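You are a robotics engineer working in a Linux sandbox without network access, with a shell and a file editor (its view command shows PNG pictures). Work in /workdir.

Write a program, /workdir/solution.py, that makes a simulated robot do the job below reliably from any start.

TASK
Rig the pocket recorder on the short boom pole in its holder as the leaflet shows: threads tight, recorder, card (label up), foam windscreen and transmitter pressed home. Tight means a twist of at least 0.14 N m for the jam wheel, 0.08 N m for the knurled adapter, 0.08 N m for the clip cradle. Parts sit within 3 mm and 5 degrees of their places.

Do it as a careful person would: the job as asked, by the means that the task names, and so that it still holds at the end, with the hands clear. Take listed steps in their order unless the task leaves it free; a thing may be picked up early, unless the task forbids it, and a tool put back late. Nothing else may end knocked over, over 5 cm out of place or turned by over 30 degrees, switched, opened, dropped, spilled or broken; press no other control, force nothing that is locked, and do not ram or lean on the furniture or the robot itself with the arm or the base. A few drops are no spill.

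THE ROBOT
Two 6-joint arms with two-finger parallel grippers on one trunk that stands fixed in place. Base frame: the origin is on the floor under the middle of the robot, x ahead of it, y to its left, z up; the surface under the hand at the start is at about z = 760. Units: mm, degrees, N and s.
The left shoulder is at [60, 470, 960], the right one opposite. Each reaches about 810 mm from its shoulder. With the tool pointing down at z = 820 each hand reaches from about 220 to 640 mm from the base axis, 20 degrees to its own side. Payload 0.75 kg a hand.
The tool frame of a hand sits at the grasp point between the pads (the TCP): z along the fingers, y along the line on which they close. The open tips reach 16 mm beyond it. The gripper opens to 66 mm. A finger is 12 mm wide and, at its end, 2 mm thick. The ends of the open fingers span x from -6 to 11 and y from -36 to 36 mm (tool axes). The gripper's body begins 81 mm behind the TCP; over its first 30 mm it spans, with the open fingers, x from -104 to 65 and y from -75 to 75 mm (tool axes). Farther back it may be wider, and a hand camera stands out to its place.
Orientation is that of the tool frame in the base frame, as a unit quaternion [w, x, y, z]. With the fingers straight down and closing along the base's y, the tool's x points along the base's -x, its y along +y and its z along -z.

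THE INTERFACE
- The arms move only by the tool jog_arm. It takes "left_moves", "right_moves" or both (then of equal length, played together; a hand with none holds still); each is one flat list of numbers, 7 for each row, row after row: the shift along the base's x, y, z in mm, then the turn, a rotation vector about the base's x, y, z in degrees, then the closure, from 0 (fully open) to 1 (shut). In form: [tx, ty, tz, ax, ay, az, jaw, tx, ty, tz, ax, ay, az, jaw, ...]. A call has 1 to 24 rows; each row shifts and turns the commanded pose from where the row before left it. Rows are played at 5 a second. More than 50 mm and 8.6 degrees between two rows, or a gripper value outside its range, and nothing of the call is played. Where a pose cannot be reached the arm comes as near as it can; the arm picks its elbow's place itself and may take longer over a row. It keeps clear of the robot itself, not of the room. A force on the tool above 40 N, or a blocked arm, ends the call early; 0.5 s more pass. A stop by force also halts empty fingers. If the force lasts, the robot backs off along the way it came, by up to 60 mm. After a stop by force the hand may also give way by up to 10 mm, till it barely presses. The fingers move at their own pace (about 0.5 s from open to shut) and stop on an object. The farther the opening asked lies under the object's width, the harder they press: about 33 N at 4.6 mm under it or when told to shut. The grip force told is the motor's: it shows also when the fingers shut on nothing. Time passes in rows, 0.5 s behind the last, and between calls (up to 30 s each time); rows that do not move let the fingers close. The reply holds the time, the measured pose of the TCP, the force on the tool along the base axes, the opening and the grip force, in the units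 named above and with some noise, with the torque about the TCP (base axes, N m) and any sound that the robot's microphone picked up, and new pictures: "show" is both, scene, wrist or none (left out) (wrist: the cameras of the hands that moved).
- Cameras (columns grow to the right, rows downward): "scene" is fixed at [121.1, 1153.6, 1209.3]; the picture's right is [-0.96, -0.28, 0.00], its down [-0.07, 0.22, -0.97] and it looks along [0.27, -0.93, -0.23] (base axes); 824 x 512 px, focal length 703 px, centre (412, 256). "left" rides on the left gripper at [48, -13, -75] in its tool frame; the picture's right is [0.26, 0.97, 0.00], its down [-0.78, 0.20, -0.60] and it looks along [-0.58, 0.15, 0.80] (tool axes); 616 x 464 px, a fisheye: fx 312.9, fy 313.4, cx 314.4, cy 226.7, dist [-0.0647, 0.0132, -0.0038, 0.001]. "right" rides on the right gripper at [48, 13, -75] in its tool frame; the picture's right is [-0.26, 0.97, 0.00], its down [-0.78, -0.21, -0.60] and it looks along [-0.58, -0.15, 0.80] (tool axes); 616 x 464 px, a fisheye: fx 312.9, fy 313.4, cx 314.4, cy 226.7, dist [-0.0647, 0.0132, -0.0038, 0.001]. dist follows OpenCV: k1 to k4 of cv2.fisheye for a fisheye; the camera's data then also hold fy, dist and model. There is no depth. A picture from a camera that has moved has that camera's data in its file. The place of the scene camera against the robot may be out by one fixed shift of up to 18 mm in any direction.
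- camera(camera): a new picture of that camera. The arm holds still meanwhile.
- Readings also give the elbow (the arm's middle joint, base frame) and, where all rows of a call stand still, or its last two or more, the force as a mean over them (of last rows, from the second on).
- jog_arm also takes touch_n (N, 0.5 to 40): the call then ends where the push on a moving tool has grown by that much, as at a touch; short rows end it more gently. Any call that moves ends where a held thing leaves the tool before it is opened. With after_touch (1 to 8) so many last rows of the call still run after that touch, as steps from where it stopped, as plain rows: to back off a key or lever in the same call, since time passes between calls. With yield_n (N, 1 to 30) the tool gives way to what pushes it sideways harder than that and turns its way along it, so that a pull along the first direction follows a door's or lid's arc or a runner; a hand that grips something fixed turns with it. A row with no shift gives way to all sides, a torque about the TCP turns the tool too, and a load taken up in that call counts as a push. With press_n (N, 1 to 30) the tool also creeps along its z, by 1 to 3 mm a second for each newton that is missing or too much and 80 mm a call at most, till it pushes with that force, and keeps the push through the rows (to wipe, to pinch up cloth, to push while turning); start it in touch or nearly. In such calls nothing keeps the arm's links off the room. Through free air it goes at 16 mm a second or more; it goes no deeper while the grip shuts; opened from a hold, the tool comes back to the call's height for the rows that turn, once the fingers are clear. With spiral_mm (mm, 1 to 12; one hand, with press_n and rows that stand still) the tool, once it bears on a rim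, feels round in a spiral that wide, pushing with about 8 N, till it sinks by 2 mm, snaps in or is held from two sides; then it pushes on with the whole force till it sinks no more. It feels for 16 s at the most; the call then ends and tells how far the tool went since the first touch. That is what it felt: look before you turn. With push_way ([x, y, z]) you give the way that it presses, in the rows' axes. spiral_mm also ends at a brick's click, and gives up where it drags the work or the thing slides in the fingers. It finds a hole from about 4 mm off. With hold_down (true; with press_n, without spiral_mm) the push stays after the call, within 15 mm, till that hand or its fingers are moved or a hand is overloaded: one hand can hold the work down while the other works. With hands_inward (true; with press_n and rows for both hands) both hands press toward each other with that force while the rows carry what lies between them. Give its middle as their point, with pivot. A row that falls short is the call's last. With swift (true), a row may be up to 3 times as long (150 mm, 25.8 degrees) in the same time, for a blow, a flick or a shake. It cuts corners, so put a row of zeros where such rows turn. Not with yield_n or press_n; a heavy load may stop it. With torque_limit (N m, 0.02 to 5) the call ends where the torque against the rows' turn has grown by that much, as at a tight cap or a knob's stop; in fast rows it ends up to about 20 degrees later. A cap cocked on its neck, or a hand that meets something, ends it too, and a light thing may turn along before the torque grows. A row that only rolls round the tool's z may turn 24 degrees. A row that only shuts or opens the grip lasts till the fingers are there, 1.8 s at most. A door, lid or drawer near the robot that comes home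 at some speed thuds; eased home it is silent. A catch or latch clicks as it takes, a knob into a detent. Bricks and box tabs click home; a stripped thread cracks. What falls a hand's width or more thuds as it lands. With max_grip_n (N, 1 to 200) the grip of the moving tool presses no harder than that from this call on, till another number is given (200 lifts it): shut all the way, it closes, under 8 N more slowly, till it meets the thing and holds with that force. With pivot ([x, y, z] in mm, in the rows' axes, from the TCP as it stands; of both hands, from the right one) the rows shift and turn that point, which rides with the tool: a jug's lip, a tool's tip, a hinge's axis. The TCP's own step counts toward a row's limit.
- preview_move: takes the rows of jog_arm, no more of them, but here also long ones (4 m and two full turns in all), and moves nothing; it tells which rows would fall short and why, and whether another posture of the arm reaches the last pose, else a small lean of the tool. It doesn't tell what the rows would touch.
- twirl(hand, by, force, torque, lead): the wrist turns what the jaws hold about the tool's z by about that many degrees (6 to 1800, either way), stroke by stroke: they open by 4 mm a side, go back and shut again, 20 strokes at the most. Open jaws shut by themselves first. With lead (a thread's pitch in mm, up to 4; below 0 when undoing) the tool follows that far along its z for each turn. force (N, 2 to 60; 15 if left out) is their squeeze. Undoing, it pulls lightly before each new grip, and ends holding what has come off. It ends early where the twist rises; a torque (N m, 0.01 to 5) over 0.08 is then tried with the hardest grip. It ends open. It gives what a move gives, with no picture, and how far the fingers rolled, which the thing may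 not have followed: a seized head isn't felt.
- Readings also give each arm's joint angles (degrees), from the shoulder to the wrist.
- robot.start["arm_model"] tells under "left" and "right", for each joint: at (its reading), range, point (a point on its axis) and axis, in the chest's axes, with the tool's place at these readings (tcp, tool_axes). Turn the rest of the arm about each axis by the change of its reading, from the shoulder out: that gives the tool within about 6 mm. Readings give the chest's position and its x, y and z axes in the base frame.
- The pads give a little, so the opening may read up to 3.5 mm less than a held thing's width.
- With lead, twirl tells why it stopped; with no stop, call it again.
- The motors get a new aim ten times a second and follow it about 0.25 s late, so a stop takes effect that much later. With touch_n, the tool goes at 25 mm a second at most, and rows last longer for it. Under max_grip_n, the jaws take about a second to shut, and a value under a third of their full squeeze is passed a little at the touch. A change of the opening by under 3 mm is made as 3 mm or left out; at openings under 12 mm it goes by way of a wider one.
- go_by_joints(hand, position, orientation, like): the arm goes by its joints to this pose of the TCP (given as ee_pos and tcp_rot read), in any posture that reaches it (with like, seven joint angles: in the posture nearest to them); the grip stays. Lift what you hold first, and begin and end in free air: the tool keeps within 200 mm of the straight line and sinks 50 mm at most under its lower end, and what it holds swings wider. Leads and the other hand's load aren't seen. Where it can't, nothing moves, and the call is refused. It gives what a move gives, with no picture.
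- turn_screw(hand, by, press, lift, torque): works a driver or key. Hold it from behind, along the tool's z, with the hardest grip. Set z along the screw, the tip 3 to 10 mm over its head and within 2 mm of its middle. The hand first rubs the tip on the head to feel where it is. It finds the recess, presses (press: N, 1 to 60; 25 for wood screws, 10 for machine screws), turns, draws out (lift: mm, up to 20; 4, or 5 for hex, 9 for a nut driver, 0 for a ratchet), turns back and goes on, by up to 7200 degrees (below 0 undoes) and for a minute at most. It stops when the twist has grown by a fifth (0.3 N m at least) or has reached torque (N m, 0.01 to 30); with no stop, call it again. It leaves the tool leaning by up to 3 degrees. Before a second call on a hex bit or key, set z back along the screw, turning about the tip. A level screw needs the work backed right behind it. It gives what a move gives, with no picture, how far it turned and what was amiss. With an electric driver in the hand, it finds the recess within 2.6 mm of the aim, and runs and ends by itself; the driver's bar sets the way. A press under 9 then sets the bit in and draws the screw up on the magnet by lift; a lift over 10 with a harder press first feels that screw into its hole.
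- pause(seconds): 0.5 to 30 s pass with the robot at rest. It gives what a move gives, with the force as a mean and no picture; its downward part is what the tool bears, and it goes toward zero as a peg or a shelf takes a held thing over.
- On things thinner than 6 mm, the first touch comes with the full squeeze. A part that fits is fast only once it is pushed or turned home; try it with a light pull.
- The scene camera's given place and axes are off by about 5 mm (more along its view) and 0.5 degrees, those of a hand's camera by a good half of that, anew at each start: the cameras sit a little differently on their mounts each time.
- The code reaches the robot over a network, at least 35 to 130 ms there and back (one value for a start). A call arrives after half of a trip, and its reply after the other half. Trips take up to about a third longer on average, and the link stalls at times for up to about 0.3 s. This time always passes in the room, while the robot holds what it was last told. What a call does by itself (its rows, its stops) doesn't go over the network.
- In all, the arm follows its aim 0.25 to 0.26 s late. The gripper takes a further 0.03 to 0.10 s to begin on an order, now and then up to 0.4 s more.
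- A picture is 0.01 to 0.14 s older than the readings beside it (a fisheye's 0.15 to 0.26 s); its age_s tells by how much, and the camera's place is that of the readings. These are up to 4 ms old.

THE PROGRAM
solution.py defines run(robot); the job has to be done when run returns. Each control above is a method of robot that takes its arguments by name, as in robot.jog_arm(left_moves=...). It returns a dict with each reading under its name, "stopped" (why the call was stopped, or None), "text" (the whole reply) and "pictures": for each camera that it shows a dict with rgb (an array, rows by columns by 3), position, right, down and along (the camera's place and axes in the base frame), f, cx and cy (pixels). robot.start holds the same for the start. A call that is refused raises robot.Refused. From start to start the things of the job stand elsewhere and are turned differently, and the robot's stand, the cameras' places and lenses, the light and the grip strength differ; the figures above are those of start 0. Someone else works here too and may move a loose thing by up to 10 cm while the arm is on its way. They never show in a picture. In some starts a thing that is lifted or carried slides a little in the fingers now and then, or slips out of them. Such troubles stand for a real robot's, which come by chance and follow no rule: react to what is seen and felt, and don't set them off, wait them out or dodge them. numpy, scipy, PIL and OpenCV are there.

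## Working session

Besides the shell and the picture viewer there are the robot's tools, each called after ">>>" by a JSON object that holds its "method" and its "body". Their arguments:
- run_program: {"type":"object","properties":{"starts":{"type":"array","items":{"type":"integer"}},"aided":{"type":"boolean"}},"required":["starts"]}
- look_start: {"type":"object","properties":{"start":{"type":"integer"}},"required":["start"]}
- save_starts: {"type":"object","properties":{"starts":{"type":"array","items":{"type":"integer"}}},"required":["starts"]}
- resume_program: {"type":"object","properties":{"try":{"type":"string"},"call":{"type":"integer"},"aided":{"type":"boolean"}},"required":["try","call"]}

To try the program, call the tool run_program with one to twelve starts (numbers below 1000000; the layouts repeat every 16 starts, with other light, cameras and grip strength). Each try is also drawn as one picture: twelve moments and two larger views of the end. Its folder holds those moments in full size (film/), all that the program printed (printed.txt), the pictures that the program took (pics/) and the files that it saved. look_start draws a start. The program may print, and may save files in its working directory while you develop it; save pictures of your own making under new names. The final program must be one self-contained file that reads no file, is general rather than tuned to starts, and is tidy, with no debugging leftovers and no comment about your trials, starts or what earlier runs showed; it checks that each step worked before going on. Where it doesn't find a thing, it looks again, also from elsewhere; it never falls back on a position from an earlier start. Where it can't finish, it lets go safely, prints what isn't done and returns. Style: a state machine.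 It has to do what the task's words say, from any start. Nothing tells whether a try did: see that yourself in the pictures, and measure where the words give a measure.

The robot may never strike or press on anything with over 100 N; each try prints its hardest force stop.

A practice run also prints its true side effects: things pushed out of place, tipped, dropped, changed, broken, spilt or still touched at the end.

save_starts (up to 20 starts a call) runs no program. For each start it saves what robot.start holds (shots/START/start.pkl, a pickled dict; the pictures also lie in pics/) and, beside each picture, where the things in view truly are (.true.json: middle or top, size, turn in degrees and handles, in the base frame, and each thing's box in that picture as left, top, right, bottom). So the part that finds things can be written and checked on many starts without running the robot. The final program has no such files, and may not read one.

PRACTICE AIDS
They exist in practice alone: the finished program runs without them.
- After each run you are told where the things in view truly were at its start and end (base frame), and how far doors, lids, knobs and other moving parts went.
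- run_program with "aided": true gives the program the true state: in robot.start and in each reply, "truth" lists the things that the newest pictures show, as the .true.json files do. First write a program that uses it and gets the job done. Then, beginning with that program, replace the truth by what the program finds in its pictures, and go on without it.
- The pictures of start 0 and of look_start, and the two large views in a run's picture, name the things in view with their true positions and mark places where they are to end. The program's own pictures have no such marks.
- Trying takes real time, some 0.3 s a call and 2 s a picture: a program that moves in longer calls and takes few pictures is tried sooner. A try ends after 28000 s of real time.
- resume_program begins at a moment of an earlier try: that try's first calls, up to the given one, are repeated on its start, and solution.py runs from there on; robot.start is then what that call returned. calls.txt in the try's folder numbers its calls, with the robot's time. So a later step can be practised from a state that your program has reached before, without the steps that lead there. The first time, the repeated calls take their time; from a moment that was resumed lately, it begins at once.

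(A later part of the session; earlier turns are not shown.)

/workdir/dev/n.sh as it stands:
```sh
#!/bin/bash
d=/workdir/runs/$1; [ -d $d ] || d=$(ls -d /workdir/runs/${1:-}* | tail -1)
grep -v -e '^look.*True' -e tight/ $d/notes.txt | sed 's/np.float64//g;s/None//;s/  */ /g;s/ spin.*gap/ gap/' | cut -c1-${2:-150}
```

```bash
cd /workdir/src; wc -l *; cat 60_bench*
```

```text
   183 10_geometry.py
   235 20_board.py
    99 30_calibration.py
   146 40_shapes.py
   171 45_fitting.py
   292 48_finding.py
    72 50_room.py
   254 55_hand.py
   293 60_bench.py
   390 70_handling.py
   304 80_rigging.py
   288 85_pressing.py
    52 90_machine.py
  2779 total
# ----------------------------------------------------------------------------------------------------------------------
# Moving about over the board, and looking at it
# ----------------------------------------------------------------------------------------------------------------------
SIGHT = unit([-0.25, 0.0, 0.97])


def tool_turns(azimuth, lean, spin):
    """Tool orientations that point down, leaned toward an azimuth; without spin the camera is on the near side."""
    return about(2, azimuth) @ about(1, 180.0 - np.asarray(lean, float)) @ about(2, spin)


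def spaced(waypoints, kinematics, step):
    """Postures along straight joint moves, no more than `step` mm apart at the tool."""
    path = []
    for first, second in zip(waypoints, waypoints[1:]):
        probe = kinematics.forward(first + np.linspace(0, 1, 9)[:, None] * (second - first))
        moves = small_steps(probe[:-1], probe[1:])
        length = 8 * max(norm(moves[:, :3]).max(), 5.6 * norm(moves[:, 3:]).max(), 0.45 * np.abs(second - first).max())
        count = int(length / step) + 1
        path += list(first + np.arange(1, count + 1)[:, None] / count * (second - first))


class Bench:
    """The board with what is known to lie on it, and the two hands. One hand works while the other is parked."""

    def __init__(self, robot):
        self.board = find_board(robot.start)
        self.hands = {side: Hand(robot, side, self.board) for side in ("right", "left")}
        self.parts, self.upset, self.searches = {}, set(), dict.fromkeys(WIDTHS, 0)
        self.fixtures = boxes_at(np.eye(4), [((-150, 150), (-450, 450), (0, 40)), ((20, 150), (-80, 420), (0, 105))])
        self.random = np.random.default_rng(0)
        self.out, self.fur_side = {"right", "left"}, BOARD_HALF[0] - 3.0

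    def boxes(self, *without):
        boxes = surroundings(self.board) + fur_box(self.fur_side) + self.fixtures
        for name, frame in self.parts.items():
            if name not in without:
                boxes = boxes + boxes_at(frame, BOUNDS[name])
        return boxes

    def balls(self, hand, jaw=None):
        balls = hand_balls(max(hand.gap, jaw or 0.0))
        return np.vstack([balls, load_balls(hand.load, hand.seat)]) if hand.load else balls

    def route(self, hand, goal, jaw=None):
        """Waypoints to a posture: straight if there is room, else the shortest detour overhead that is found."""
        calibration, balls, boxes = hand.calibration, self.balls(hand, jaw), FLOORS + self.boxes()
        ends = calibration.modelled(np.array([hand.q, goal]), calibration.terms)
        tight = room_for(ends, balls, boxes)

        def spare(waypoints):
            frames = calibration.modelled(spaced(waypoints, hand.kinematics, 12.0), calibration.terms)
            away = norm(frames[:, None, :3, 3] - ends[:, :3, 3])
            return (room_for(frames, balls, boxes) - np.minimum(28.0, (0.8 * tight - 1.0 + 0.2 * away).min(axis=1))).min()

        def lifted(index, height):
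            shift = height * np.r_[self.random.normal((-0.3, 0.0), 0.35), 1.0]
            q = calibration.joints(shifted(ends[index], shift))
            return np.clip(q, *(hand.kinematics.limits + (5.0, -5.0)).T)

        options = [[hand.q, goal]]
        for height in np.repeat((25.0, 50.0, 80.0, 120.0, 170.0, 140.0, 200.0, 240.0), 4):
            first, second = lifted(0, height), lifted(1, height)
            options += [[hand.q, first, goal], [hand.q, second, goal], [hand.q, first, second, goal]]
        best = (-1e3, None)
        for waypoints in options:
            if len(waypoints) > 2 and (np.ptp(np.array(waypoints)[:, 3::2], axis=0)
                                       > np.abs(goal - hand.q)[3::2] + 90.0).any():
                continue
            if len(waypoints) == 2 or hand.kinematics.slack(np.array(waypoints[1:-1])).min() > -5.0:
                best = max(best, (spare(waypoints), waypoints), key=lambda option: option[0])
                if best[0] >= 0.0:
                    break
        if best[0] < -8.0:
            raise Trouble("no free way")
        return best[1]

    def make_way(self, hand):
        for side in self.out - {hand.side}:
            self.park(self.hands[side])
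        self.out = {hand.side}

    def travel(self, hand, goal, jaw=None):
        """Go to a posture through free air, with the other hand out of the way."""
        self.make_way(hand)
        self.go(hand, goal, jaw)

    def go(self, hand, goal, jaw=None):
        path = spaced(self.route(hand, goal, jaw), hand.kinematics, 40.0)
        before = np.vstack([hand.q, path])[-2]
        if not hand.follow(np.vstack([path[:-1], before + np.array([[0.6], [0.9], [1.0]]) * (goal - before)]), jaw):
            raise Trouble("the %s arm was stopped: %s" % (hand.side, hand.stopped))

    def park(self, hand):
        outward = 1.0 if hand.side == "left" else -1.0
        self.go(hand, hand.kinematics.backward(pose((330.0, 560.0 * outward, 1030.0), tool_turns(0.0, 0.0, 0.0))))

    def viewpoint(self, hand, target, distance, elevation=60.0, unlike=(), toward=None, without=()):
        """A posture that shows a point between the fingers, seen from about that elevation or along `toward`."""
        count = 1500
        turns = tool_turns(self.random.uniform(-180, 180, count), 85.0 * np.sqrt(self.random.uniform(0, 1, count)),
                           self.random.uniform(-180, 180, count))
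        sights = turns @ SIGHT
        eyes = target - distance * sights
        frames = pose(eyes - turns @ hand.calibration.mount[:3, 3], turns)
        q = hand.calibration.joints(frames)
        if toward is None:
            cost = np.abs(np.degrees(np.arcsin(-sights[:, 2])) - elevation)
        else:
            cost = np.degrees(np.arccos(np.clip(sights @ unit(toward), -1.0, 1.0)))
        cost = cost + 0.08 * np.abs(q - hand.q).max(axis=1) + 0.04 * np.abs(q[:, 3::2]).max(axis=1)
        for eye in unlike:
            cost += 1.3 * np.maximum(0.0, 40.0 - np.degrees(np.arccos(np.clip(sights @ unit(target - eye), -1.0, 1.0))))
        good = np.flatnonzero((hand.kinematics.slack(q) > 4.0) & (q[:, 4] > 20.0))
        good = good[room_for(frames[good], self.balls(hand), FLOORS + self.boxes()) > 22.0]
        if not len(good):
            return None, 1e3
        lines = target - sights[good, None] * np.linspace(15.0, distance, 20)[:, None]
        cost[good] += 60.0 * (clearance(lines, 0.0, self.boxes(*without)) < 2.0)
        best = good[np.argmin(cost[good])]
        return q[best], cost[best]

    def view(self, target, distance, hand=None, cells=0, **wishes):
        """A picture of a point, by the given hand or else by the one that is better placed."""
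        for _ in range(3):
            choices = []
            for other in [hand] if hand else self.hands.values():
                q, cost = self.viewpoint(other, np.asarray(target, float), distance, **wishes)
                choices.append((cost + 15.0 * (other.side not in self.out), other, q))
            _, chosen, q = min(choices, key=lambda choice: choice[0])
            if q is None:
                distance *= 1.2
                continue
            try:
                self.travel(chosen, q)
                return chosen.look(cells)
            except Lost:
                raise
            except Trouble as trouble:
                print("on the way to a view: %s" % trouble)
        raise Trouble("no place to look from")

    def anchor(self, hand):
        """Tie an arm to the board with a picture of the board's corner on its side."""
        end = 1.0 if hand.side == "left" else -1.0
        for x, y, distance in ((-60, 340, 270), (-90, 360, 240), (0, 330, 300), (-100, 300, 270), (40, 360, 250)):
            picture = self.view((x, y * end, 0.0), distance, hand, cells=4, elevation=80.0)
            if picture.located:
                hand.find_fingers(picture)
                return picture
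        raise Trouble("the board's grid was not recognised")

    def survey(self):
        """Pictures of the whole board from both hands."""
        pictures = []
        for side, end in (("left", 1.0), ("right", -1.0)):
            hand = self.hands[side]
            if not hand.calibration.sightings:
                pictures.append(self.anchor(hand))
            middle = np.clip(-self.board[1], -100.0, 100.0)
            for x, share in ((30, 0.0), (-50, 0.25), (0, 0.5), (-50, 0.75), (10, 1.0)):
                y = 370.0 * end + share * (middle - 370.0 * end)
                pictures.append(self.view((x, y, 0.0), 260.0, hand, elevation=68.0,
                                          unlike=[picture.frame[:3, 3] for picture in pictures[-1:]]))
                if pictures[-1].located and len(hand.calibration.seats) < 4:
                    hand.find_fingers(pictures[-1])
        return [picture for picture in pictures if picture.located]

    def covers(self, *without):
        return [(SHAPES[name], frame) for name, frame in self.parts.items() if name not in without]

    def take_stock(self):
        """Find the holder, the parts and the wooden blocks."""
        pictures = self.survey()
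        self.board = np.mean([hand.calibration.terms[:3] for hand in self.hands.values()], axis=0)
        holder = find_holder(pictures)
        note('holder', holder.frame[:3, 3], round(holder.quality, 2), len(pictures))
        if holder.quality < 0.2:
            raise Trouble("the pole's holder was not found")
        self.parts = {"holder": holder.frame, "stud": flat(*holder.frame[:2, 3], 0.0, 0.0)}
        for name in ("wheel", "transmitter", "cradle", "recorder", "foam", "adapter", "card"):
            fit = search(name, pictures, self.covers(), Evidence(pictures, main_colour(name), self.covers()), EVERYWHERE)
            note('stock', name, fit and (fit.frame[:3, 3], round(fit.merit, 2)))
            if fit and fit.merit > 0.3:
                self.parts[name] = fit.frame
        self.fixtures = find_blocks(pictures, self.covers())

    def views(self, target, distance, count=2, earlier=(), **wishes):
        """Pictures of a point from different sides."""
        pictures = list(earlier)
        for _ in range(count):
            pictures.append(self.view(target, distance, unlike=[picture.frame[:3, 3] for picture in pictures], **wishes))
        return pictures

    def refit(self, name, pictures, shift=3.0, yaw=6.0):
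        """Correct the place of a part from new pictures. False if it is not there."""
        guess = self.parts[name]
        fit = Fit(pictures, SHAPES[name], guess, lying_spread(guess, shift, yaw), (14, 10, 7, 5, 3, 2, 2), self.covers(name))
        note('refit', name, step_to(guess, fit.frame), round(fit.quality, 2), round(fit.seen, 2), off_truth(self, name, fit.frame))
        if fit.quality < 0.35 or fit.seen < 0.25:
            return False
        self.parts[name] = squared_up(name, fit.frame)
        return True

    def spot_part(self, name, pictures, region, least):
        """Search pictures for a part, and take note of its place if it is there. One that fell may lie on the holder."""
        fallen, covers = name in self.upset, self.covers(name)
        pole = [(SHAPES["holder"][1:], self.parts["holder"])] * (name in ("cradle", "recorder", "foam"))
        on_holder = (blackness if name == "cradle" else main_colour(name), pole + self.covers(name, "holder"))
        best = None
        for likeness, masks in [(main_colour(name), covers)] + [on_holder] * fallen:
            if best is None or best.merit < BELIEVED[name] + 0.15:
                fit = search(name, pictures, covers, Evidence(pictures, likeness, masks), region, fallen)
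                note('find', name, region.sum(), fit and (fit.frame[:3, 3], fit.frame[2, :3], round(float(fit.merit), 2), off_truth(self, name, fit.frame)))
                if fit and fit.merit > (best.merit if best else least):
                    best = fit
        if best:
            self.parts[name] = squared_up(name, best.frame)
        return best is not None

    def spot_on_rig(self, name):
        """A part that fell over the rig may have come to rest on top of it."""
        rig = [other for other, frame in self.parts.items() if other == "stud" or frame[2, 3] > STUD_SHOULDER - 10.0]
        top = max(apply(self.parts[other], solid_points(other))[:, 2].max() for other in rig)
        spot = np.r_[self.parts["stud"][:2, 3], top - 4.0]
        pictures = self.views(spot + 10.0 * EZ, 200.0, 3, elevation=45.0, without=rig)
        alike = [cover for cover in self.covers() if cover[0][0].tint == SHAPES[name][0].tint]
        evidence = Evidence(pictures, main_colour(name), alike)
        fit = search(name, pictures, self.covers(), evidence, norm(MAP - spot[:2]) < 80.0, True, spot[2])
        note('on rig', name, fit and (fit.frame[:3, 3], fit.frame[2, :3], round(float(fit.merit), 2), off_truth(self, name, fit.frame)))
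        if fit and fit.merit > BELIEVED[name] and apply(fit.frame, middle_of(name))[2] > STUD_SHOULDER:
            self.parts[name] = squared_up(name, right_way_round(name, pictures, fit.frame, self.covers()))
        return name in self.parts

    def find(self, name):
        """Look for a loose part: where it was last, round that place, on the rig, and all over the board."""
        unsearched, least = EVERYWHERE.copy(), max(0.28, BELIEVED[name] - 0.06 * self.searches[name])
        near_rig = name not in self.parts or norm(self.parts[name][:2, 3] - self.parts["stud"][:2, 3]) < 120.0
        for attempt in range(5):
            if name in self.parts:
                spot = apply(self.parts[name], middle_of(name))
                distance = 210.0 if name == "recorder" else 175.0
                pictures = self.views(spot, distance, 2 + (name in self.upset), without=(name,))
                if spot[2] > STUD_SHOULDER and self.refit(name, pictures):
                    return
                away = norm(MAP - spot[:2])
                if self.spot_part(name, pictures, away < 35.0, least):
                    self.parts[name] = right_way_round(name, pictures, self.parts[name], self.covers(name))
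                    points = apply(self.parts[name], solid_points(name))
                    if clearance(points, 0.0, fur_box(self.fur_side)) < 25.0:
                        self.fur_side = points[:, 0].max() + 25.0
                    return self.find_front(name)
                if attempt > 0 and name in self.upset:
                    unsearched &= away > 20.0
                self.upset.update([name] * (attempt > 0))
                pictures = self.views(spot * (1, 1, 0), 290.0, 3, pictures, elevation=70.0, without=(name,))
                if self.spot_part(name, pictures, unsearched & (away < 200.0), 0.8 * least):
                    continue
                del self.parts[name]
            if near_rig and name in self.upset and self.spot_on_rig(name):
                continue
            near_rig = False
            self.upset.add(name)
            self.spot_part(name, self.survey(), unsearched, 0.7 * least)
        self.searches[name] += 1
        raise Trouble("the %s was not found" % name)

    def find_front(self, name):
        """The outlines do not tell where the foam's mouth and the labels are: look for them on both sides.
        If only one side can be seen well, and is blank, the other is the front."""
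        if name not in FRONTS or (name == "card" and self.parts[name][2, 2] < 0.9) or (
                name == "transmitter" and name not in self.upset):
            return
        spot, facing = FRONTS[name]
        sides, eyes, blank = [self.parts[name], flipped(name, self.parts[name], np.cross(facing, EX))], [[], []], [0.0, 0.0]
        for side in (0, 1, 0, 1):
            frame = sides[side]
            middle, outward = apply(frame, spot), frame[:3, :3] @ facing
            if outward[2] < -0.7:
                continue
            picture = self.view(middle, 150.0, toward=-outward - 0.8 * EZ, without=(name,), unlike=eyes[side])
            eyes[side].append(picture.frame[:3, 3])
            fit = Fit([picture], SHAPES[name][:1], frame, lying_spread(frame, 1.5, 3.0), covers=self.covers(name))
            squarely = unit(picture.frame[:3, 3] - middle) @ outward
            note('squarely', round(squarely, 2))
            if squarely > 0.3 and shows_front(name, picture, fit.frame):
                self.parts[name] = frame
                return
            blank[side] = max(blank[side], squarely)
        if min(blank) > min(0.5, max(blank) - 0.15):
            raise Trouble("the front of the %s was not seen" % name)
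        self.parts[name] = sides[np.argmin(blank)]
```

```bash
cd /workdir/src; cat 70_handling*; cat 90_machine*
```

```text
# ----------------------------------------------------------------------------------------------------------------------
# Taking parts, and setting them down where another grip is needed
# ----------------------------------------------------------------------------------------------------------------------
PAD, TIP = 4.0, 15.5
CAMERA_PLACE = (48.0, 0.0, -75.0)
# How far a part may shift and turn in the fingers before it has to be taken anew.
SLIDES = {"card": (np.inf, np.inf), "foam": (10.0, 20.0)}
# Where a fallen part can be pinched, along which of its axes, and how wide it is there.
PINCH_POINTS = {"wheel": [((0, 0, 7.5), 0, 47.0)], "adapter": [],
                "cradle": [((0, -30, 27), 0, 58.4), ((0, 0, 9.7), 2, 19.5)],
                "recorder": [((0, 8, 15), 0, 52.0), ((0, 8, 15.1), 2, 30.2)],
                "card": [((0, 0, z), 0, 24.0) for z in (16, 9, 26)] + [((x, 0, 16), 2, 32.0) for x in (0, -6)],
                "foam": [((0, 0, 24), 0, 58.0), ((0, 0, 24), 1, 42.6)],
                "transmitter": [((0, 0, 31), 0, 20.0), ((0, 0, 31), 1, 16.2)]}
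# A part gets from one side to another by way of standing on its end.
ON_END = {"cradle": [EY], "recorder": [EY], "foam": [EZ], "transmitter": [-EZ]}
# A card that lies flat is laid on the recorder with its end sticking out, to be taken by its faces.
SHELF = pose((3.0, 27.5, 31.5), np.column_stack([EY, EZ, EX]))


def pinches(point, turns, bite):
    """Tool frames with the pads at a point and the finger tips `bite` mm beyond it."""
    pad = np.stack(np.broadcast_arrays(PAD, 0.0, TIP - np.asarray(bite, float)), axis=-1)
    return pose(point - (turns @ pad[..., None])[..., 0], turns)


def ring_grips(turns, low, high):
    """Grips round an upright cylinder between two heights, with the finger tips just over the lower one."""
    upright, sideways = np.abs(turns[..., 2, 2]), np.abs(turns[..., 2, 0])
    height = np.minimum(high - 2.0, low + 1.2 + 5.0 * upright + 5.0 * sideways)
    bite = np.maximum((height - low - 1.2 - 5.0 * sideways) / upright, 1.5)
    return pinches(np.multiply.outer(height, EZ), turns, bite)


def grips(name):
    """The ways to hold a part, as tool frames in the part's axes, and how much each is worse than the best."""
    def family(azimuths, leans):
        azimuth, lean, spin = corners(azimuths, leans, (0.0, 180.0)).T
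        return tool_turns(azimuth, lean, spin), np.abs(lean)

    if name == "wheel":
        turns, lean = family(np.arange(0, 360, 15), np.arange(0, 50, 8))
        return ring_grips(turns, 0.0, WHEEL_HEIGHT), lean / 45.0
    if name == "adapter":
        turns, lean = map(np.concatenate, zip(family(np.arange(0, 360, 30), (0, 10, 20, 30, 40)),
                                              family((-90, 90), np.r_[44:60:3, 60:140:10])))
        return pinches(9.0 * EZ, turns, 6.0), np.maximum(lean / 60.0, (lean - 45.0) / 8.0)
    if name == "cradle":
        turns, lean = family((90, -90), np.arange(0, 62, 4))
        return pinches((0.0, -22.0, 27.0), turns, 5.0), lean / 45.0
    if name == "recorder":
        turns, lean = family((90, -90), np.arange(0, 50, 4))
        return pinches((0.0, -3.0, 18.0), turns, 8.0), lean / 45.0
    if name == "card":
        turns, lean = family((0, 180), np.arange(0, 50, 4))
        return pinches(np.multiply.outer(29.0 + 3.0 * np.sin(np.radians(lean)), EZ), turns, 3.0), lean / 40.0
    turns, lean = family((-90, 90), np.arange(36, 140, 4))
    if name == "foam":
        return pinches((0.0, 0.0, 28.0), turns, 7.0), np.abs(lean - 75.0) / 60.0
    tools = pinches((0.0, 0.0, 36.0), turns, 3.0)
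    plug_hidden = np.clip((10.0 - apply(tools, [CAMERA_PLACE])[:, 0, 2]) / 25.0, 0.0, None)
    return tools, np.abs(lean - 70.0) / 60.0 + plug_hidden


def turning_grips(name):
    """More ways to hold a part that has fallen, good only for laying it down anew: (tool frames, width) for each."""
    families = []
    for point, axis, width in PINCH_POINTS[name]:
        sense, angle, _ = corners((1, -1), np.arange(0, 360, 6), (0,)).T
        turns = np.roll(np.eye(3), axis - 1, axis=0) @ about(2, 90.0 - 90.0 * sense) @ about(1, angle)
        if name == "card":
            turns = turns[np.abs(turns[:, 1, 2]) > 0.7]
        families.append((pinches(point, turns, -2.0 - 4.0 * np.abs(turns[:, 1, 0]) if name == "card" else 4.0), width))
    return families


def jaw_for(width):
    return min(OPEN, width + 16.0)


class Handler(Bench):
    def __init__(self, robot):
        super().__init__(robot)
        self.holds, self.slides = {}, dict.fromkeys(WIDTHS, 0)

    def ease(self, hand, tools, jaw, boxes):
        """How comfortably a hand passes through rows of tool frames (... x steps x 4 x 4): -inf if it cannot."""
        q = hand.calibration.joints(tools)
        slack = hand.kinematics.slack(q).min(axis=-1)
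        good = (slack > 3.0) & (np.abs(np.diff(q, axis=-2)).max(axis=(-1, -2)) < 60.0)
        ease = np.full(slack.shape, -np.inf)
        if good.any():
            balls = hand_balls(jaw)
            balls[:, 3] += np.clip((TIP - balls[:, 2] - 10.0) / 12.0, 0.0, 6.0)
            room = room_for(tools[good], balls, boxes).min(axis=-1) - 1.5
            floor = room_for(tools[good], balls, FLOORS).min(axis=-1)
            elbow, wrist = q[good][..., 2].min(axis=-1) - hand.kinematics.crank, q[good][..., 4].min(axis=-1)
            comfort = (np.minimum(slack[good] / 12.0, 1.5) + np.minimum(room / 6.0, 1.0) + np.minimum(wrist / 40.0, 0.7)
                       - np.maximum(0.0, 45.0 - elbow) / 15.0)
            ease[good] = np.where((room > 0.0) & (floor > 0.0), comfort, -np.inf)
        return ease

    def ease_of_taking(self, hand, name, frames, tools, width):
        """The same for taking a part from each of some places (or leaving it there) by each of some grips.
        The fingers come from above and close as level as the part lies; only the card's faces may be taken flat."""
        at = frames[:, None] @ tools
        askew = norm(frames[:, 2, :3] - nearest_up(name, frames))[:, None]
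        usable = ((np.abs(at[..., 2, 1]) < 0.1 + askew) & (at[..., 2, 2] < -0.2)) | (width == WIDTHS["card"])
        at, ease = at[usable], np.full(usable.shape, -np.inf)
        steps = np.stack([at @ pose((0.0, 0.0, -50.0)), at, shifted(at, (0.0, 0.0, 35.0))], axis=1)
        boxes = self.boxes(name, "recorder" if name == "card" else name)
        ease[usable] = self.ease(hand, steps, jaw_for(width), boxes) - (1.0 + at[:, 2, 2])
        return ease

    def free_places(self, name, lying):
        """Frames in which a part that was `lying` so could be left, and how much each is worse than the best."""
        ups, places, costs = UPS[name][:1 + (name == "adapter")] * (name != "card"), [], []
        if name in self.upset and name not in ("wheel", "adapter"):
            ups = np.unique(ups + ON_END.get(name, []) + [nearest_up(name, lying)], axis=0)
        for up in ups:
            frames = resting(name, up, self.random.uniform(-1.0, 1.0, (1200, 2)) * BOARD_HALF,
                             self.random.uniform(-180.0, 180.0, 1200))
            points = apply(frames, inner_points(name))
            room = np.minimum(clearance(points, 0.0, self.boxes(name)),
                              20.0 + (BOARD_HALF - np.abs(points[..., :2])).min(axis=(1, 2)))
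            best = np.argsort(-np.minimum(room, 30.0), kind="stable")[:200]
            places += list(frames[best[room[best] > min(24.0, room.max() - 8.0)]])
            costs += [1.0 * (norm(up - np.array(UPS[name])).min() > 0.1)] * (len(places) - len(costs))
        if name == "card":
            shelves = [swung(SHELF, apply(SHELF, middle_of(name)), yaw * EZ) for yaw in (0.0, 8.0, -8.0)]
            places += list(self.parts["recorder"] @ np.array(shelves + [flipped(name, shelf, EZ) for shelf in shelves]))
            costs += [0.0, 0.5, 0.5] * 2
        return np.array(places), np.array(costs)

    def plan(self, name, ways, without=()):
        """How to get a part along one of several ways (frames x steps): (hand, grip, width, way, None) if one grip
        will do, else (hand, grip, width, None, place) for the first of the places where it has to be set down.
        None if no grip reaches the part."""
        (tools, cost), width, here = grips(name), WIDTHS[name], self.parts[name][None]
        boxes, at_goal, best = self.boxes(name, *without), {}, (-np.inf, None)
        for hand in self.hands.values():
            ease = self.ease(hand, ways[None] @ tools[:, None, None], width + 8.0, boxes) - cost[:, None]
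            total, at_goal[hand] = ease + self.ease_of_taking(hand, name, here, tools, width).T, ease.max(axis=1)
            grip, way = np.unravel_index(total.argmax(), total.shape)
            if total[grip, way] > best[0]:
                best = (total[grip, way], (hand, tools[grip], width, ways[way], None))
        if best[0] > 3.5 or (name == "card" and best[1]):
            return best[1]
        places, costs = self.free_places(name, here[0])
        families = [(tools, width)] + turning_grips(name) * (name in self.upset)
        tables = [(hand, *family, self.ease_of_taking(hand, name, np.concatenate([here, places]), *family))
                  for family in families for hand in self.hands.values()]
        worth = np.max([(ease[1:] + at_goal[hand]).max(axis=1) for hand, _, _, ease in tables[:2]], axis=0)
        for _ in range(4):
            for hand, tools, width, ease in tables:
                leaving = (worth - costs - 1.8)[:, None] + 0.25 * (ease[1:] - 3.0)
                total = leaving.max(axis=0) + 0.25 * (ease - 3.0)
                worth, grip = np.maximum(worth, total[1:].max(axis=1)), total[0].argmax()
                if total[0, grip] > best[0]:
                    best = (total[0, grip], (hand, tools[grip], width, None, places[leaving[:, grip].argmax()]))
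        return best[1]

    def move_neighbour(self, name):
        """Set aside a loose part that lies close to this one. False if there is none that can be taken."""
        points = apply(self.parts[name], outer_points(name))
        gaps = {other: clearance(points, 0.0, boxes_at(frame, BOUNDS[other])) for other, frame in self.parts.items()
                if other in WIDTHS and other not in (name, "card") and frame[2, 3] < STUD_SHOULDER - 10.0}
        for other in sorted((other for other in gaps if gaps[other] < 25.0), key=gaps.get):
            self.find(other)
            (places, costs), (tools, _), best = self.free_places(other, self.parts[other]), grips(other), (-np.inf,)
            for hand in self.hands.values():
                ease = self.ease_of_taking(hand, other, np.concatenate([[self.parts[other]], places]), tools, WIDTHS[other])
                total = ease[0] + ease[1:] - costs[:, None]
                place, grip = np.unravel_index(total.argmax(), total.shape)
                best = max(best, (total.max(), hand, tools[grip], places[place]), key=lambda option: option[0])
            if np.isfinite(best[0]):
                note('aside', other, best[0], best[3][:3, 3])
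                self.lift(best[1], other, best[2], WIDTHS[other])
                self.set_down(best[1], best[3])
                return True
        return False

    def shove(self, name):
        """Push a part toward more room with the tips of the shut fingers."""
        points, ways = apply(self.parts[name], outer_points(name)), about(2, np.arange(0.0, 360.0, 15.0))[:, :, 0]
        moved = points + np.array([0.0, 15.0, 30.0, 45.0])[:, None, None] * ways[:, None, None]
        room = np.minimum(clearance(moved, 0.0, self.boxes(name) + boxes_at(self.parts["holder"], OVERHANG)),
                          (BOARD_HALF - np.abs(moved[..., :2])).min(axis=(2, 3)))
        worth = np.minimum(room[:, -1] - room[:, 0], 40.0) / 10.0 + np.minimum(room.min(axis=1) - room[:, 0] + 1.0, 0.0)
        starts = points.mean(axis=0) + (((points - points.mean(axis=0)) @ ways.T).min(axis=0) - 12.0)[:, None] * ways
        starts[:, 2] = points[:, 2].min() + np.clip(0.3 * np.ptp(points[:, 2]), 0.5, 8.0)
        turns = tool_turns(*corners(np.arange(0, 360, 30), np.arange(0, 71, 10), np.arange(0, 360, 90)).T)
        tools, best = pinches(starts[:, None], turns, 0.0), (-np.inf, None, None, None)
        ends = np.array([shifted(frames, 57.0 * way) for frames, way in zip(tools, ways)])
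        for hand in self.hands.values():
            score = (self.ease(hand, np.stack([tools @ pose((0.0, 0.0, -45.0)), tools], axis=2), 0.0, self.boxes())
                     + self.ease(hand, np.stack([tools, ends], axis=2), 0.0, self.boxes(name))) / 2.0
            score += worth[:, None] + self.random.normal(0.0, 0.3, (len(ways), 1))
            index = np.unravel_index(score.argmax(), score.shape)
            best = max(best, (score[index], hand, tools[index], ways[index[0]]), key=lambda option: option[0])
        _, hand, start, way = best
        if hand is None:
            raise Trouble("no grip reaches the " + name)
        tip = np.array([PAD, 0.0, TIP])
        note('shove', name, hand.side, way, start[:3, 2], best[0])
        self.travel(hand, hand.calibration.joints(start @ pose((0.0, 0.0, -45.0))), 0.0)
        hand.look()
        hand.slide(start @ pose((0.0, 0.0, -4.0)), 6.0)
        hand.settle(start, tip, EZ, across=2.0, along=0.7)
        for length in np.linspace(12.0, 57.0, 6):
            hand.slide(shifted(start, length * way), 3.0, free=False)
            note('   shoved', hand.miss(shifted(start, length * way), tip))
            if hand.stopped or hand.miss(shifted(start, length * way), tip)[:3] @ way > 7.0:
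                break
        self.parts[name] = shifted(self.parts[name], (length - 12.0) * way)
        self.upset.add(name)
        hand.slide(shifted(hand.tool, -5.0 * way), 4.0, free=False)
        self.withdraw(hand)
        hand.grip(OPEN)

    def inspect(self, hand, carried=False):
        """Look how the load sits in the fingers; a large change is believed only if it fits clearly better.
        A load that has been `carried` may have slid far."""
        def fit_from(seat, shift, angle, reaches):
            return Fit([picture], pieces, picture.tool @ seat,
                       loose_in_world(seat, (shift, 0.5, shift), (angle / 3.5, angle, angle / 3.5), pad), reaches, covers)

        def support(seat):
            edges = Edges(picture, pieces, picture.tool @ seat, 8)
            return edges.strength.sum() / (edges.count + 30.0) if edges.count else 0.0

        def slid(seat, since):
            change = seat @ inverse(since)
            return norm(apply(change, pad) - pad), norm(turn_of(change[:3, :3]))

        def merit(fit):
            return fit.quality - np.dot(slid(inverse(picture.tool) @ fit.frame, before), (0.002, 0.0015))

        def better(fit, seats, margin):
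            other = max((fit_from(seat, 3.0, 6.0, (14, 9, 6, 4, 3, 2, 2)) for seat in seats), key=merit)
            note('   tight/wide', round(fit.quality, 2), round(other.quality, 2), round(other.seen, 2), step_to(fit.frame, other.frame))
            return other if merit(other) > merit(fit) + margin and other.seen > 0.5 * fit.seen else fit

        picture, name, before, pad = hand.look(), hand.load, hand.seat, np.array([PAD, 0.0, 10.0])
        squash = max(0.0, 1.0 - (hand.gap + 1.4) / hand.width) * before[1, :3] ** 2
        pieces = held_pieces(name, squash, unit(apply(inverse(before), hand.calibration.mount[:3, 3]) - middle_of(name)))
        covers = self.covers("holder", "stud", "wheel", "adapter") if name in ("card", "transmitter") else ()
        fit = fit_from(before, 1.0, 2.2, (5, 3, 2, 2))
        fit = better(fit, [shifted(before, shift) for shift in 4.0 * np.array([0 * EX, EX, -EX, EZ, -EZ])],
                     0.2 if name == "adapter" else 0.07)
        if carried and fit.quality < 0.55:
            angles = np.arange(-24, 25, 12) if name == "foam" else np.arange(-60, 61, 12)
            seats = [shifted(swung(before, pad, angle * EY), (x, 0.0, z))
                     for x, z, angle in corners(np.arange(-12, 13, 4), np.arange(-8, 17, 4), angles)]
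            fit = better(fit, sorted(seats, key=support)[-12:], 0.09 + 0.04 * self.slides[name])
        note('inspect', name, step_to(before, inverse(picture.tool) @ fit.frame), round(fit.quality, 2), round(fit.seen, 2), hand.gap, off_truth(self, name, fit.frame))
        if fit.quality > 0.25:
            hand.seat = inverse(picture.tool) @ fit.frame
        if carried and np.any(np.array(slid(hand.seat, hand.meant_seat)) > SLIDES.get(name, (6.0, 12.0))):
            self.slides[name] += 1
            raise Slid("the %s has slid in the fingers" % name)
        return picture

    def take(self, hand, name, grip, width):
        """Close the fingers on a part where a last picture shows it."""
        self.travel(hand, hand.calibration.joints(self.parts[name] @ grip @ pose((0.0, 0.0, -50.0))), OPEN)
        if not self.refit(name, [hand.look()]):
            raise Trouble("the %s is no longer where it was" % name)
        goal, pad = self.parts[name] @ grip, np.array([PAD, 0.0, TIP - 5.0])
        near = goal @ pose((0.0, 0.0, -22.0))
        hand.slide(near, jaw=jaw_for(width))
        hand.settle(near, pad, goal[:3, 1], across=3.0, along=1.2)
        hand.slide(goal, 5.0)
        hand.settle(goal, pad, EZ, across=1.6, along=1.0)
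        note('take', name, hand.miss(goal, pad), hand.force)
        if norm(hand.miss(goal, pad)[:3]) > 5.0:
            raise Trouble("the fingers did not get round the " + name)
        by_edges = name == "card" and width > WIDTHS[name]
        for _ in range(2 * by_edges):
            hand.plunge(shifted(goal, -4.5 * EZ), pad, -EZ, force=0.5)
        hand.grip(0.0, 6.0 if by_edges else 15.0 if name == "foam" else 200.0)
        if not hand.holds(name, width):
            raise Trouble("the fingers missed the " + name)
        hand.load, hand.width, hand.taken_from = name, width, self.parts.pop(name)
        hand.seat = inverse(hand.tool) @ hand.taken_from
        hand.seat[1, 3] = inverse(grip)[1, 3]
        hand.meant_seat = hand.seat if by_edges else inverse(grip)

    def lift(self, hand, name, grip, width):
        self.take(hand, name, grip, width)
        hand.slide(shifted(hand.tool, 35.0 * EZ), 7.0)
        self.inspect(hand, carried=True)

    def release(self, hand):
        name = hand.load
        hand.relax()
        self.parts[name], hand.load = squared_up(name, hand.part), None
        hand.grip(min(OPEN, hand.width + 12.0))
        self.withdraw(hand)

    def withdraw(self, hand, back=45.0):
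        """Draw the open fingers back along themselves, or as near to that as the wrist allows."""
        tool = hand.tool
        paths = [hand.line(shifted(tool, length * unit(rise * EZ - tool[:3, 2])))
                 for length in (back, 0.6 * back) for rise in (0.0, 0.6, 2.0)]
        slacks = np.array([hand.kinematics.slack(path).min() for path in paths])
        hand.follow(paths[np.argmax(np.minimum(slacks, 0.0))])

    def set_down(self, hand, place):
        def over(height):
            return shifted(place, height * EZ) @ inverse(hand.seat)

        self.travel(hand, hand.calibration.joints(over(25.0)))
        self.inspect(hand)
        hand.slide(over(7.0), 5.0)
        hand.settle(over(5.0), np.array([PAD, 0.0, TIP]), across=0.8, tries=3)
        hand.slide(over(-0.8), 3.0, free=False)
        self.release(hand)

    def fetch(self, name, ways, without=()):
        """Get a part into a hand that can take it along one of the ways. Gives that hand and way."""
        for hand in self.hands.values():
            if hand.load == name and name in self.holds:
                ease = self.ease(hand, ways @ inverse(hand.seat), WIDTHS[name] + 8.0, self.boxes(name, *without))
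                return hand, ways[ease.argmax()]
        self.free_hands()
        self.holds.pop(name, None)
        for _ in range(8):
            self.find(name)
            plan = self.plan(name, ways, without)
            if plan is None:
                if not self.move_neighbour(name):
                    self.shove(name)
                continue
            hand, grip, width, way, place = plan
            note('plan', name, hand.side, 'grip', grip[:3, 2], grip[:3, 0], width, 'relay' if way is None else 'direct', None if place is None else (place[:3, 3], place[2, :3]))
            self.lift(hand, name, grip, width)
            if way is not None:
                self.holds[name] = hand, grip
                return hand, way
            self.set_down(hand, place)
        raise Trouble("found no good grip on the " + name)

    def put_away(self, hand):
        """Set the load down close by, as near to its resting attitude as the hand can bring it, or where it was."""
        def lowest(frames):
            return apply(frames, solid_points(name))[..., 2].min(axis=1)

        name, best = hand.load, (-np.inf, None)
        free, costs = self.free_places(name, hand.taken_from)
        for angle in (0.0, 12.0, -12.0, 25.0, -25.0, 40.0, -40.0)[:1 if name == "card" else None]:
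            places = free @ swung(np.eye(4), middle_of(name), angle * hand.seat[1, :3])
            places[:, 2, 3] += lowest(free) - lowest(places)
            ease = self.ease_of_taking(hand, name, places, inverse(hand.seat)[None], hand.width)[:, 0]
            score = ease - costs - 0.004 * norm(places[:, :3, 3] - hand.part[:3, 3]) - abs(angle) / 8.0
            best = max(best, (score.max(), places[score.argmax()]), key=lambda option: option[0])
        self.set_down(hand, shifted(hand.taken_from, 4.0 * EZ) if best[1] is None else best[1])

    def free_hands(self):
        for hand in self.hands.values():
            if hand.load:
                self.put_away(hand)

    def let_go(self, keep):
        """After trouble: set down what is held, unless it is to be kept, and bring the open hand into free air."""
        for side in list(self.out):
            hand = self.hands[side]
            try:
                if hand.load and hand.holds(hand.load, hand.width):
                    if keep:
                        continue
                    self.put_away(hand)
            except Trouble as trouble:
                print("while setting down: %s" % trouble)
            if hand.load:
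                self.parts[hand.load], hand.load = resting(hand.load, UPS[hand.load][0], hand.part[:2, 3], 0.0), None
            try:
                hand.relax()
                hand.grip(min(OPEN, hand.gap + 12.0))
                self.withdraw(hand)
                hand.grip(OPEN)
            except Trouble as trouble:
                print("while letting go: %s" % trouble)

    def clear_hands(self):
        for side in list(self.out):
            try:
                self.park(self.hands[side])
            except Trouble:
                self.withdraw(self.hands[side], 60.0)
# ----------------------------------------------------------------------------------------------------------------------
# The state machine
# ----------------------------------------------------------------------------------------------------------------------
# State: (action, its arguments, the next state, the state to go back to if the part is not where it was put).
STATES = {
    "find the parts": (Rigger.take_stock, (), "start the wheel", None),
    "start the wheel": (Rigger.start_thread, ("wheel",), "tighten the wheel", None),
    "tighten the wheel": (Rigger.run_down, ("wheel",), "start the adapter", "start the wheel"),
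    "start the adapter": (Rigger.start_thread, ("adapter",), "tighten the adapter", None),
    "tighten the adapter": (Rigger.run_down, ("adapter",), "start the cradle", "start the adapter"),
    "start the cradle": (Rigger.start_thread, ("cradle",), "tighten the cradle", None),
    "tighten the cradle": (Rigger.tighten_cradle, (), "set in the recorder", "start the cradle"),
    "set in the recorder": (Rigger.insert, ("recorder",), "press the recorder home", None),
    "press the recorder home": (Rigger.press_home, ("recorder",), "set in the card", "set in the recorder"),
    "set in the card": (Rigger.insert, ("card",), "press the card home", "set in the recorder"),
    "press the card home": (Rigger.press_home, ("card",), "set on the foam", "set in the card"),
    "set on the foam": (Rigger.insert, ("foam",), "press the foam home", "set in the recorder"),
    "press the foam home": (Rigger.press_home, ("foam",), "set in the transmitter", "set on the foam"),
    "set in the transmitter": (Rigger.insert, ("transmitter",), "press the transmitter home", "set in the recorder"),
    "press the transmitter home": (Rigger.press_home, ("transmitter",), "leave the rig tight", "set in the transmitter"),
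    "leave the rig tight": (Rigger.keep_tight, (True,), None, "set in the recorder"),
}
TRIES = 6


def work(rigger, state):
    """Go through the states; a state that fails is tried again. Gives the state that could not be done, if any."""
    failures = dict.fromkeys(STATES, 0)
    while state:
        action, arguments, following, earlier = STATES[state]
        enter_state(rigger, state)
        try:
            action(rigger, *arguments)
            state = following
        except (Trouble, ArithmeticError, LookupError, ValueError, cv2.error) as trouble:
            print("%s: %s" % (state, trouble))
            note('TROUBLE', CALLS[0], state, trouble, '' if isinstance(trouble, Trouble) else 'Error ' + traceback.format_exc())
            failures[state] += 1
            rigger.upset.update(arguments)
            rigger.let_go(keep=failures[state] % 2 == 1 and failures[state] < TRIES and not isinstance(trouble, Slid))
            if failures[state] == TRIES:
                return state
            if isinstance(trouble, Lost) and earlier:
                state = earlier
    return None


def run(robot):
    rigger = Rigger(robot)
    stuck = work(rigger, "find the parts")
    rigger.clear_hands()
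    print("Not done: " + ", ".join(list(STATES)[list(STATES).index(stuck):]) if stuck else "The recorder is rigged.")
```

```bash
cd /workdir/dev; ./n.sh 057_start103 220 | sed -n 120,160p; cat lib.py | head -120; cat ../src/45_fitting.py
```

```text
plan adapter right grip [-0.3 0.2 -0.9] [ 0.8 -0.5 -0.3] 18.0 direct 
refit adapter [ 0. -0. -0.1 0.3 0.4 0.2] 0.69 1.0 TRUTH [-0.7 0.8 -0. ] tilt 0/0
take adapter [ 0.5 -0.9 -0.4 -0. -0.3 0.1] [-2.7 -7.9 1.9]
inspect adapter [-0.4 0.4 0.6 -0.5 0.6 0. ] 0.67 0.66 17.2 TRUTH [-1. 1.2 -0.6] tilt 1/3
 call 483 jog_arm stopped in row 7 (right hand): the held thing left the tool; the commanded pose is now the measured one ['stopped in row 7 (right hand): the held thing left the tool; the commanded pose is now the measu
TROUBLE 484 start the adapter the adapter slipped out of the fingers 
import glob,pickle,json,os,sys,time
for _f in sorted(glob.glob('/workdir/src/*.py')): exec(compile(open(_f).read(),_f,'exec'))
from tools import sheet,save,zoom,truth,start
np.set_printoptions(linewidth=200,suppress=True,precision=2)
def told(d): return pose(d['position'],Rotation.from_matrix(np.column_stack([d['right'],d['down'],d['along']])).as_matrix())
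def oldlog(run): return pickle.load(open(glob.glob(f'/workdir/runs/{run}*/log.pkl')[0],'rb'))
def pics(name='loc004'):
    out=[]
    for e in pickle.load(open(f'/workdir/dev/{name}.pkl','rb')):
        P=Picture(e['data']); P.frame=e['frame']; P.e=e; out.append(P)
    return out
def plane(P,frame,u0,u1,v0,v1,res,gamma=1.0,tick=10):
    """picture resampled on the xy plane of frame"""
    us=np.arange(u0,u1,res); vs=np.arange(v1,v0,-res); U,V=np.meshgrid(us,vs)
    px=P.pixels(apply(frame,np.stack([U,V,0*U],-1).reshape(-1,3))).reshape(U.shape+(2,)).astype(np.float32)
    im=cv2.remap(P.rgb,px[...,0],px[...,1],cv2.INTER_CUBIC); im=(255*(im/255.)**gamma).astype(np.uint8)
    for u in range(int(math.ceil(u0/tick))*tick,int(u1),tick):
        x=int((u-u0)/res); cv2.line(im,(x,0),(x,8),(255,255,0),1); cv2.putText(im,str(u),(x-10,20),0,0.38,(255,255,0),1,cv2.LINE_AA)
        for v in range(int(math.ceil(v0/tick))*tick,int(v1),tick): im[max(0,int((v1-v)/res)-1):int((v1-v)/res)+1,max(0,x-1):x+1]=(255,0,255)
    for v in range(int(math.ceil(v0/tick))*tick,int(v1),tick):
        y=int((v1-v)/res); cv2.line(im,(0,y),(8,y),(255,255,0),1); cv2.putText(im,str(v),(10,y+4),0,0.38,(255,255,0),1,cv2.LINE_AA)
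    return im
def draw(P,items,z=3,size=None,gamma=0.8,reach=2,covers=()):
    """zoomed overlay of [(pieces,frame)]"""
    Es=[Edges(P,p,f,reach,covers) for p,f in items]; Es=[e for e in Es if e.count]
    px=np.vstack([e.pixels for e in Es]) if Es else np.array([[0,0],[616,464]]); c=(px.min(0)+px.max(0))/2
    size=size or 400; z=min(6,size/(np.ptp(px,axis=0).max()+24)); o=c-size/2/z
    M=np.array([[1/z,0,o[0]],[0,1/z,o[1]]]); im=cv2.warpAffine(P.rgb,M,(size,size),flags=cv2.INTER_CUBIC|cv2.WARP_INVERSE_MAP)
    im=(255*(im/255.)**gamma).astype(np.uint8)
    for e in Es:
        for p,s,of in zip(e.pixels,e.strength,e.offset):
            u=((p-o)*z*4).round().astype(int); cv2.circle(im,tuple(map(int,u)),4,(0,255,255) if s>.25 and abs(of)<1 else (255,0,255),-1,cv2.LINE_AA,2)
    return im
def balance(P):
    g=is_green(P.soft); P.soft=P.soft*(np.array([140,180,148])/np.median(P.soft[g],axis=0)).astype(np.float32)
def rundir(run,st=None): return sorted(glob.glob(f'/workdir/runs/{run:03d}_start{st if st is not None else "*"}'))[0]
_LOG={}
def logpics(run,st=None,lo=0,hi=1e9):
    out=[]
    if (run,st) not in _LOG: _LOG.clear(); _LOG[run,st]=pickle.load(open(rundir(run,st)+'/log.pkl','rb'))
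    for e in _LOG[run,st]:
        if not lo<=e['call']<=hi: continue
        P=Picture(dict(rgb=cv2.imdecode(np.frombuffer(e['rgb'],np.uint8),1),**e['lens'])); P.e=e
        P.frame,P.tool,P.located=e['frame'],e['tool'],e['located']; P.soft=P.soft*e['gain']
        P.fingers=P.hidden=paint(P,finger_pieces(e['gap']),P.tool,3); out.append(P)
    return out
NAMES={'wheel':'jam wheel','adapter':'knurled adapter','cradle':'clip cradle','recorder':'pocket recorder','card':'recorder card','foam':'foam windscreen','transmitter':'plug-in transmitter'}
def true_places(st):
    T=truth(st%16); b=np.array(T['work board']['centre'],float); b[2]=771
    return {k:(np.array(T[v]['centre'])-b,T[v]['yaw'],T[v]['tilt']) for k,v in NAMES.items()}
def note(*a): print(*a)
def off_truth(*a): return ''
class FakeRobot:
    def __init__(s,st): s.start=start(st)
def true_frames(st):
    T=true_places(st); out={}
    out['holder']=flat(75.3,.2,0,0); out['stud']=flat(75.3,.2,0,0)
    def put(n,up,yaw_dir,axis):
        F=resting(n,up,T[n][0][:2],0.0); d=F[:3,axis]; out[n]=squared_up(n,resting(n,up,T[n][0][:2],yaw_dir-math.degrees(math.atan2(d[1],d[0]))))
    put('wheel',EZ,0,0); put('adapter',EY,T['adapter'][1]-90,2); put('cradle',TAIL_DOWN if T['cradle'][2]>10 else EZ,T['cradle'][1]+90,1)
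    put('recorder',EZ,T['recorder'][1]+90,1); put('card',EZ,180,1); put('foam',EY,0,2); put('transmitter',EY,180,2)
    return out
def fake(st,cls=None):
    B=(cls or Handler)(FakeRobot(st)); T=truth(st); b=np.array(T['work board']['centre'],float); b[2]=771; B.board=b
    for h in B.hands.values(): h.calibration.terms[:3]=b
    B.parts=true_frames(st); B.fixtures=boxes_at(np.eye(4),[((-112,-100),(266,298),(0,16)),((-83,-67),(-300,-260),(0,14))])
    return B
def held(run,st,name):
    L=logpics(run,st); return [(i,P,L[i+1].e['seat'] if i+1<len(L) else P.e['seat']) for i,P in enumerate(L) if P.e['load']==name]
def show(ims,cols=4,labels=None): sheet(ims,cols,'/workdir/pics/a.png',labels)
# ----------------------------------------------------------------------------------------------------------------------
# Fitting shapes to pictures
# ----------------------------------------------------------------------------------------------------------------------
def step_up(value, low, high):
    return np.clip((value - low) / (high - low), 0.0, 1.0)


def tint_share(colour, tint):
    """How well colours (scaled so that the board has its usual green) match a tint, from 0 to 1."""
    red, green, blue = np.moveaxis(np.log(colour + 4.0), -1, 0)
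    grey = (1 - step_up(green - np.maximum(red, blue), 0.07, 0.16)) * (1 - step_up(np.abs(red - blue), 0.25, 0.45))
    if tint == "red":
        return step_up(red - green, 0.15, 0.4) * step_up(blue - green, -0.5, -0.25)
    if tint == "brass":
        return step_up(green - blue, 0.33, 0.6) * step_up(green - red, -0.45, -0.3)
    if tint in ("yellow", "glaring yellow"):
        glare = step_up(np.minimum(red, green), 5.2, 5.4)
        return np.maximum(tint_share(colour, "brass"), glare * (0.5 if tint == "yellow" else 1.0))
    if tint == "glaring blue":
        return step_up(blue - red, 0.05, 0.2) * step_up(blue - green, -0.02, 0.08)
    if tint == "blue":
        return step_up(blue - red, 0.25, 0.5) * step_up(blue - green, 0.0, 0.15)
    if tint == "pale":
        return 0.3 * step_up(green, 3.2, 3.8) + 0.7 * grey * step_up(green, 3.6, 4.2)
    if tint == "steel":
        return 0.3 + 0.7 * grey
    if tint == "dark":
        return np.maximum(1 - step_up(green, 4.0, 5.0), 0.6 * grey * (1 - step_up(green, 5.0, 5.3)))
    if tint == "bright":
        return step_up(green, 4.0, 5.0)
    return np.ones_like(red)


def dense(polygon, eye, spacing):
    """Points along a closed polygon, so many radians apart as seen from a point, and the directions there."""
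    sides, sights = np.roll(polygon, -1, axis=0) - polygon, unit(polygon - eye)
    lengths = norm(np.roll(sights, -1, axis=0) - sights) + 1e-9
    ends = np.cumsum(lengths)
    places = np.arange(max(8, int(ends[-1] / spacing))) + 0.5
    places *= ends[-1] / len(places)
    index = np.searchsorted(ends, places)
    return polygon[index] + sides[index] * (1.0 - (ends[index] - places) / lengths[index])[:, None], unit(sides[index])


def paint(picture, pieces, frame, grow=0):
    """Mask of the pixels that solid pieces cover."""
    mask = np.zeros(picture.hidden.shape, np.uint8)
    eye = apply(inverse(frame), picture.frame[:3, 3])
    for piece in pieces:
        if piece.facing is None:
            outline = piece.outline(eye)
            sides = np.roll(outline, -1, axis=0) - outline
            points = (outline[:, None] + sides[:, None] * np.linspace(0, 1, 6, endpoint=False)[:, None]).reshape(-1, 3)
            cv2.fillPoly(mask, [picture.pixels(apply(frame, points)).round().astype(np.int32)], 1)
    return cv2.dilate(mask, np.ones((2 * grow + 1, 2 * grow + 1), np.uint8))


class Edges:
    """The visible outline of a shape in one picture, and the edges that the picture shows near it."""

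    def __init__(self, picture, pieces, frame, reach, covers=()):
        eye = apply(inverse(frame), picture.frame[:3, 3])
        points, ways, owners = [np.zeros((0, 3))], [np.zeros((0, 3))], [np.zeros(0, int)]
        for index, piece in enumerate(pieces):
            outline = piece.outline(eye)
            if len(outline) < 3 or piece.tint is None:
                continue
            spots, along = dense(outline, eye, 2.5 / picture.focal[0])
            free = np.ones(len(spots), bool)
            for other in pieces:
                if other is not piece and other.facing is None:
                    free &= ~other.covers(eye, spots, -0.3)
            points.append(spots[free])
            ways.append(along[free])
            owners.append(np.full(free.sum(), index))
        points, ways, owners = np.vstack(points), np.vstack(ways), np.concatenate(owners)
        self.whole = len(points)
        self.picture, self.count = picture, 0
        if not self.whole:
            return
        world = apply(frame, points)
        pixels = picture.pixels(world)
        free = picture.shows(pixels) & (world[:, 2] > -0.5)
        for others, place in covers:
            back = inverse(place)
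            for other in others:
                if other.facing is None:
                    free &= ~other.covers(apply(back, picture.frame[:3, 3]), apply(back, world), 0.5)
        self.points, self.owners, self.pixels = points[free], owners[free], pixels[free]
        self.count = int(free.sum())
        if not self.count:
            return
        tangent = unit(picture.pixels(apply(frame, self.points + 0.1 * ways[free])) - self.pixels)
        self.normals = np.stack([tangent[:, 1], -tangent[:, 0]], axis=1)
        self.search(pieces, tangent, reach)

    def search(self, pieces, tangent, reach):
        steps = np.arange(-reach - 2.0, reach + 2.01, 0.5)
        line = self.pixels[:, None] + steps[:, None] * self.normals[:, None]
        colour = sum(self.picture.sample(self.picture.soft, line + k * tangent[:, None]) for k in (-1, 0, 1)) / 3
        share = np.ones(colour.shape[:2])
        plain = np.zeros(self.count, bool)
        for index in np.unique(self.owners):
            mine = self.owners == index
            share[mine] = tint_share(colour[mine], pieces[index].tint)
            plain[mine] = pieces[index].tint == "any"
        level = np.sqrt(colour)
        change = norm(level[:, 5:-3] - level[:, 3:-5])
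        inside, outside = share[:, :-8], share[:, 8:]
        fitting = np.where(plain[:, None], 1.0, inside * (1.0 - 0.75 * outside))
        peak = np.zeros(change.shape, bool)
        peak[:, 1:-1] = (change[:, 1:-1] >= change[:, :-2]) & (change[:, 1:-1] > change[:, 2:])
        strength = peak * np.minimum(np.sqrt(change / 1.2), 1.3) * step_up(change, 0.1, 0.3) * fitting
        strength *= self.picture.sample(self.picture.hidden, line[:, 4:-4], cv2.INTER_NEAREST) == 0
        best = np.clip((strength * np.exp(-(steps[4:-4] / reach) ** 2)).argmax(axis=1), 1, change.shape[1] - 2)
        rows = np.arange(self.count)
        before, here, after = (change[rows, best + k] for k in (-1, 0, 1))
        self.offset = steps[4:-4][best] + 0.25 * np.clip((before - after) / (before - 2 * here + after - 1e-6), -1, 1)
        self.strength = np.minimum(strength[rows, best], 1.0)

    def slopes(self, frame):
        """Pixels that each point moves outward for a shift (mm) or turn (degrees) in the shape's own axes."""
        moves = np.concatenate([np.broadcast_to(np.eye(3), (self.count, 3, 3)),
                                np.radians(np.cross(np.eye(3), self.points[:, None]))], axis=1)
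        pixels = self.picture.pixels(apply(frame, self.points[:, None] + 0.05 * moves))
        return ((pixels - self.pixels[:, None]) * self.normals[:, None]).sum(axis=2) / 0.05


class Fit:
    """A shape's pose from one or more pictures. `spread` is the 6 x 6 covariance of the guess in the shape's axes."""

    def __init__(self, pictures, pieces, guess, spread, reaches=(10, 7, 5, 3, 2, 2), covers=()):
        self.frame, self.spread, self.quality, self.seen, self.count = guess, spread, 0.0, 0.0, 0
        prior = np.linalg.inv(spread)
        for reach in reaches:
            views = [Edges(picture, pieces, self.frame, reach, covers) for picture in pictures]
            views = [view for view in views if view.count >= 8]
            if not views:
                self.quality = self.seen = 0.0
                return
            slope = np.vstack([view.slopes(self.frame) for view in views])
            offset = np.concatenate([view.offset for view in views])
            strength = np.concatenate([view.strength for view in views])
            away, step = step_to(guess, self.frame), np.zeros(6)
            for scale in (0.8 * reach, 0.5 * reach, 0.35 * reach, 0.35 * reach):
                weight = strength / (1 + ((offset - slope @ step) / scale) ** 2) ** 2 / (0.35 * reach + 0.3) ** 2
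                information = (slope * weight[:, None]).T @ slope + prior
                step = np.linalg.solve(information, (slope * weight[:, None]).T @ offset - prior @ away)
            self.frame, self.spread = nudged(self.frame, step), np.linalg.inv(information)
            self.quality = float(np.mean(np.minimum(2 * strength, 1.0) * np.exp(-(offset - slope @ step) ** 2)))
            self.seen = max(view.count / view.whole for view in views)
            self.count = len(offset)

    @property
    def support(self):
        """For choosing between fits that show different amounts of their outline."""
        return (self.quality - 0.35) * self.count


def loose(shift, turning):
    """Covariance from spreads along and about a shape's axes."""
    return np.diag(np.r_[np.broadcast_to(shift, 3), np.broadcast_to(turning, 3)].astype(float) ** 2)


def loose_in_world(frame, shift, turning, centre=None):
    """The same from spreads along and about the outer axes, with turns about a given centre."""
    change = np.eye(6)
    if centre is not None:
        change[:3, 3:] = np.radians(np.cross(np.eye(3), frame[:3, 3] - centre)).T
    change = np.kron(np.eye(2), frame[:3, :3].T) @ change
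    return change @ loose(shift, turning) @ change.T
```

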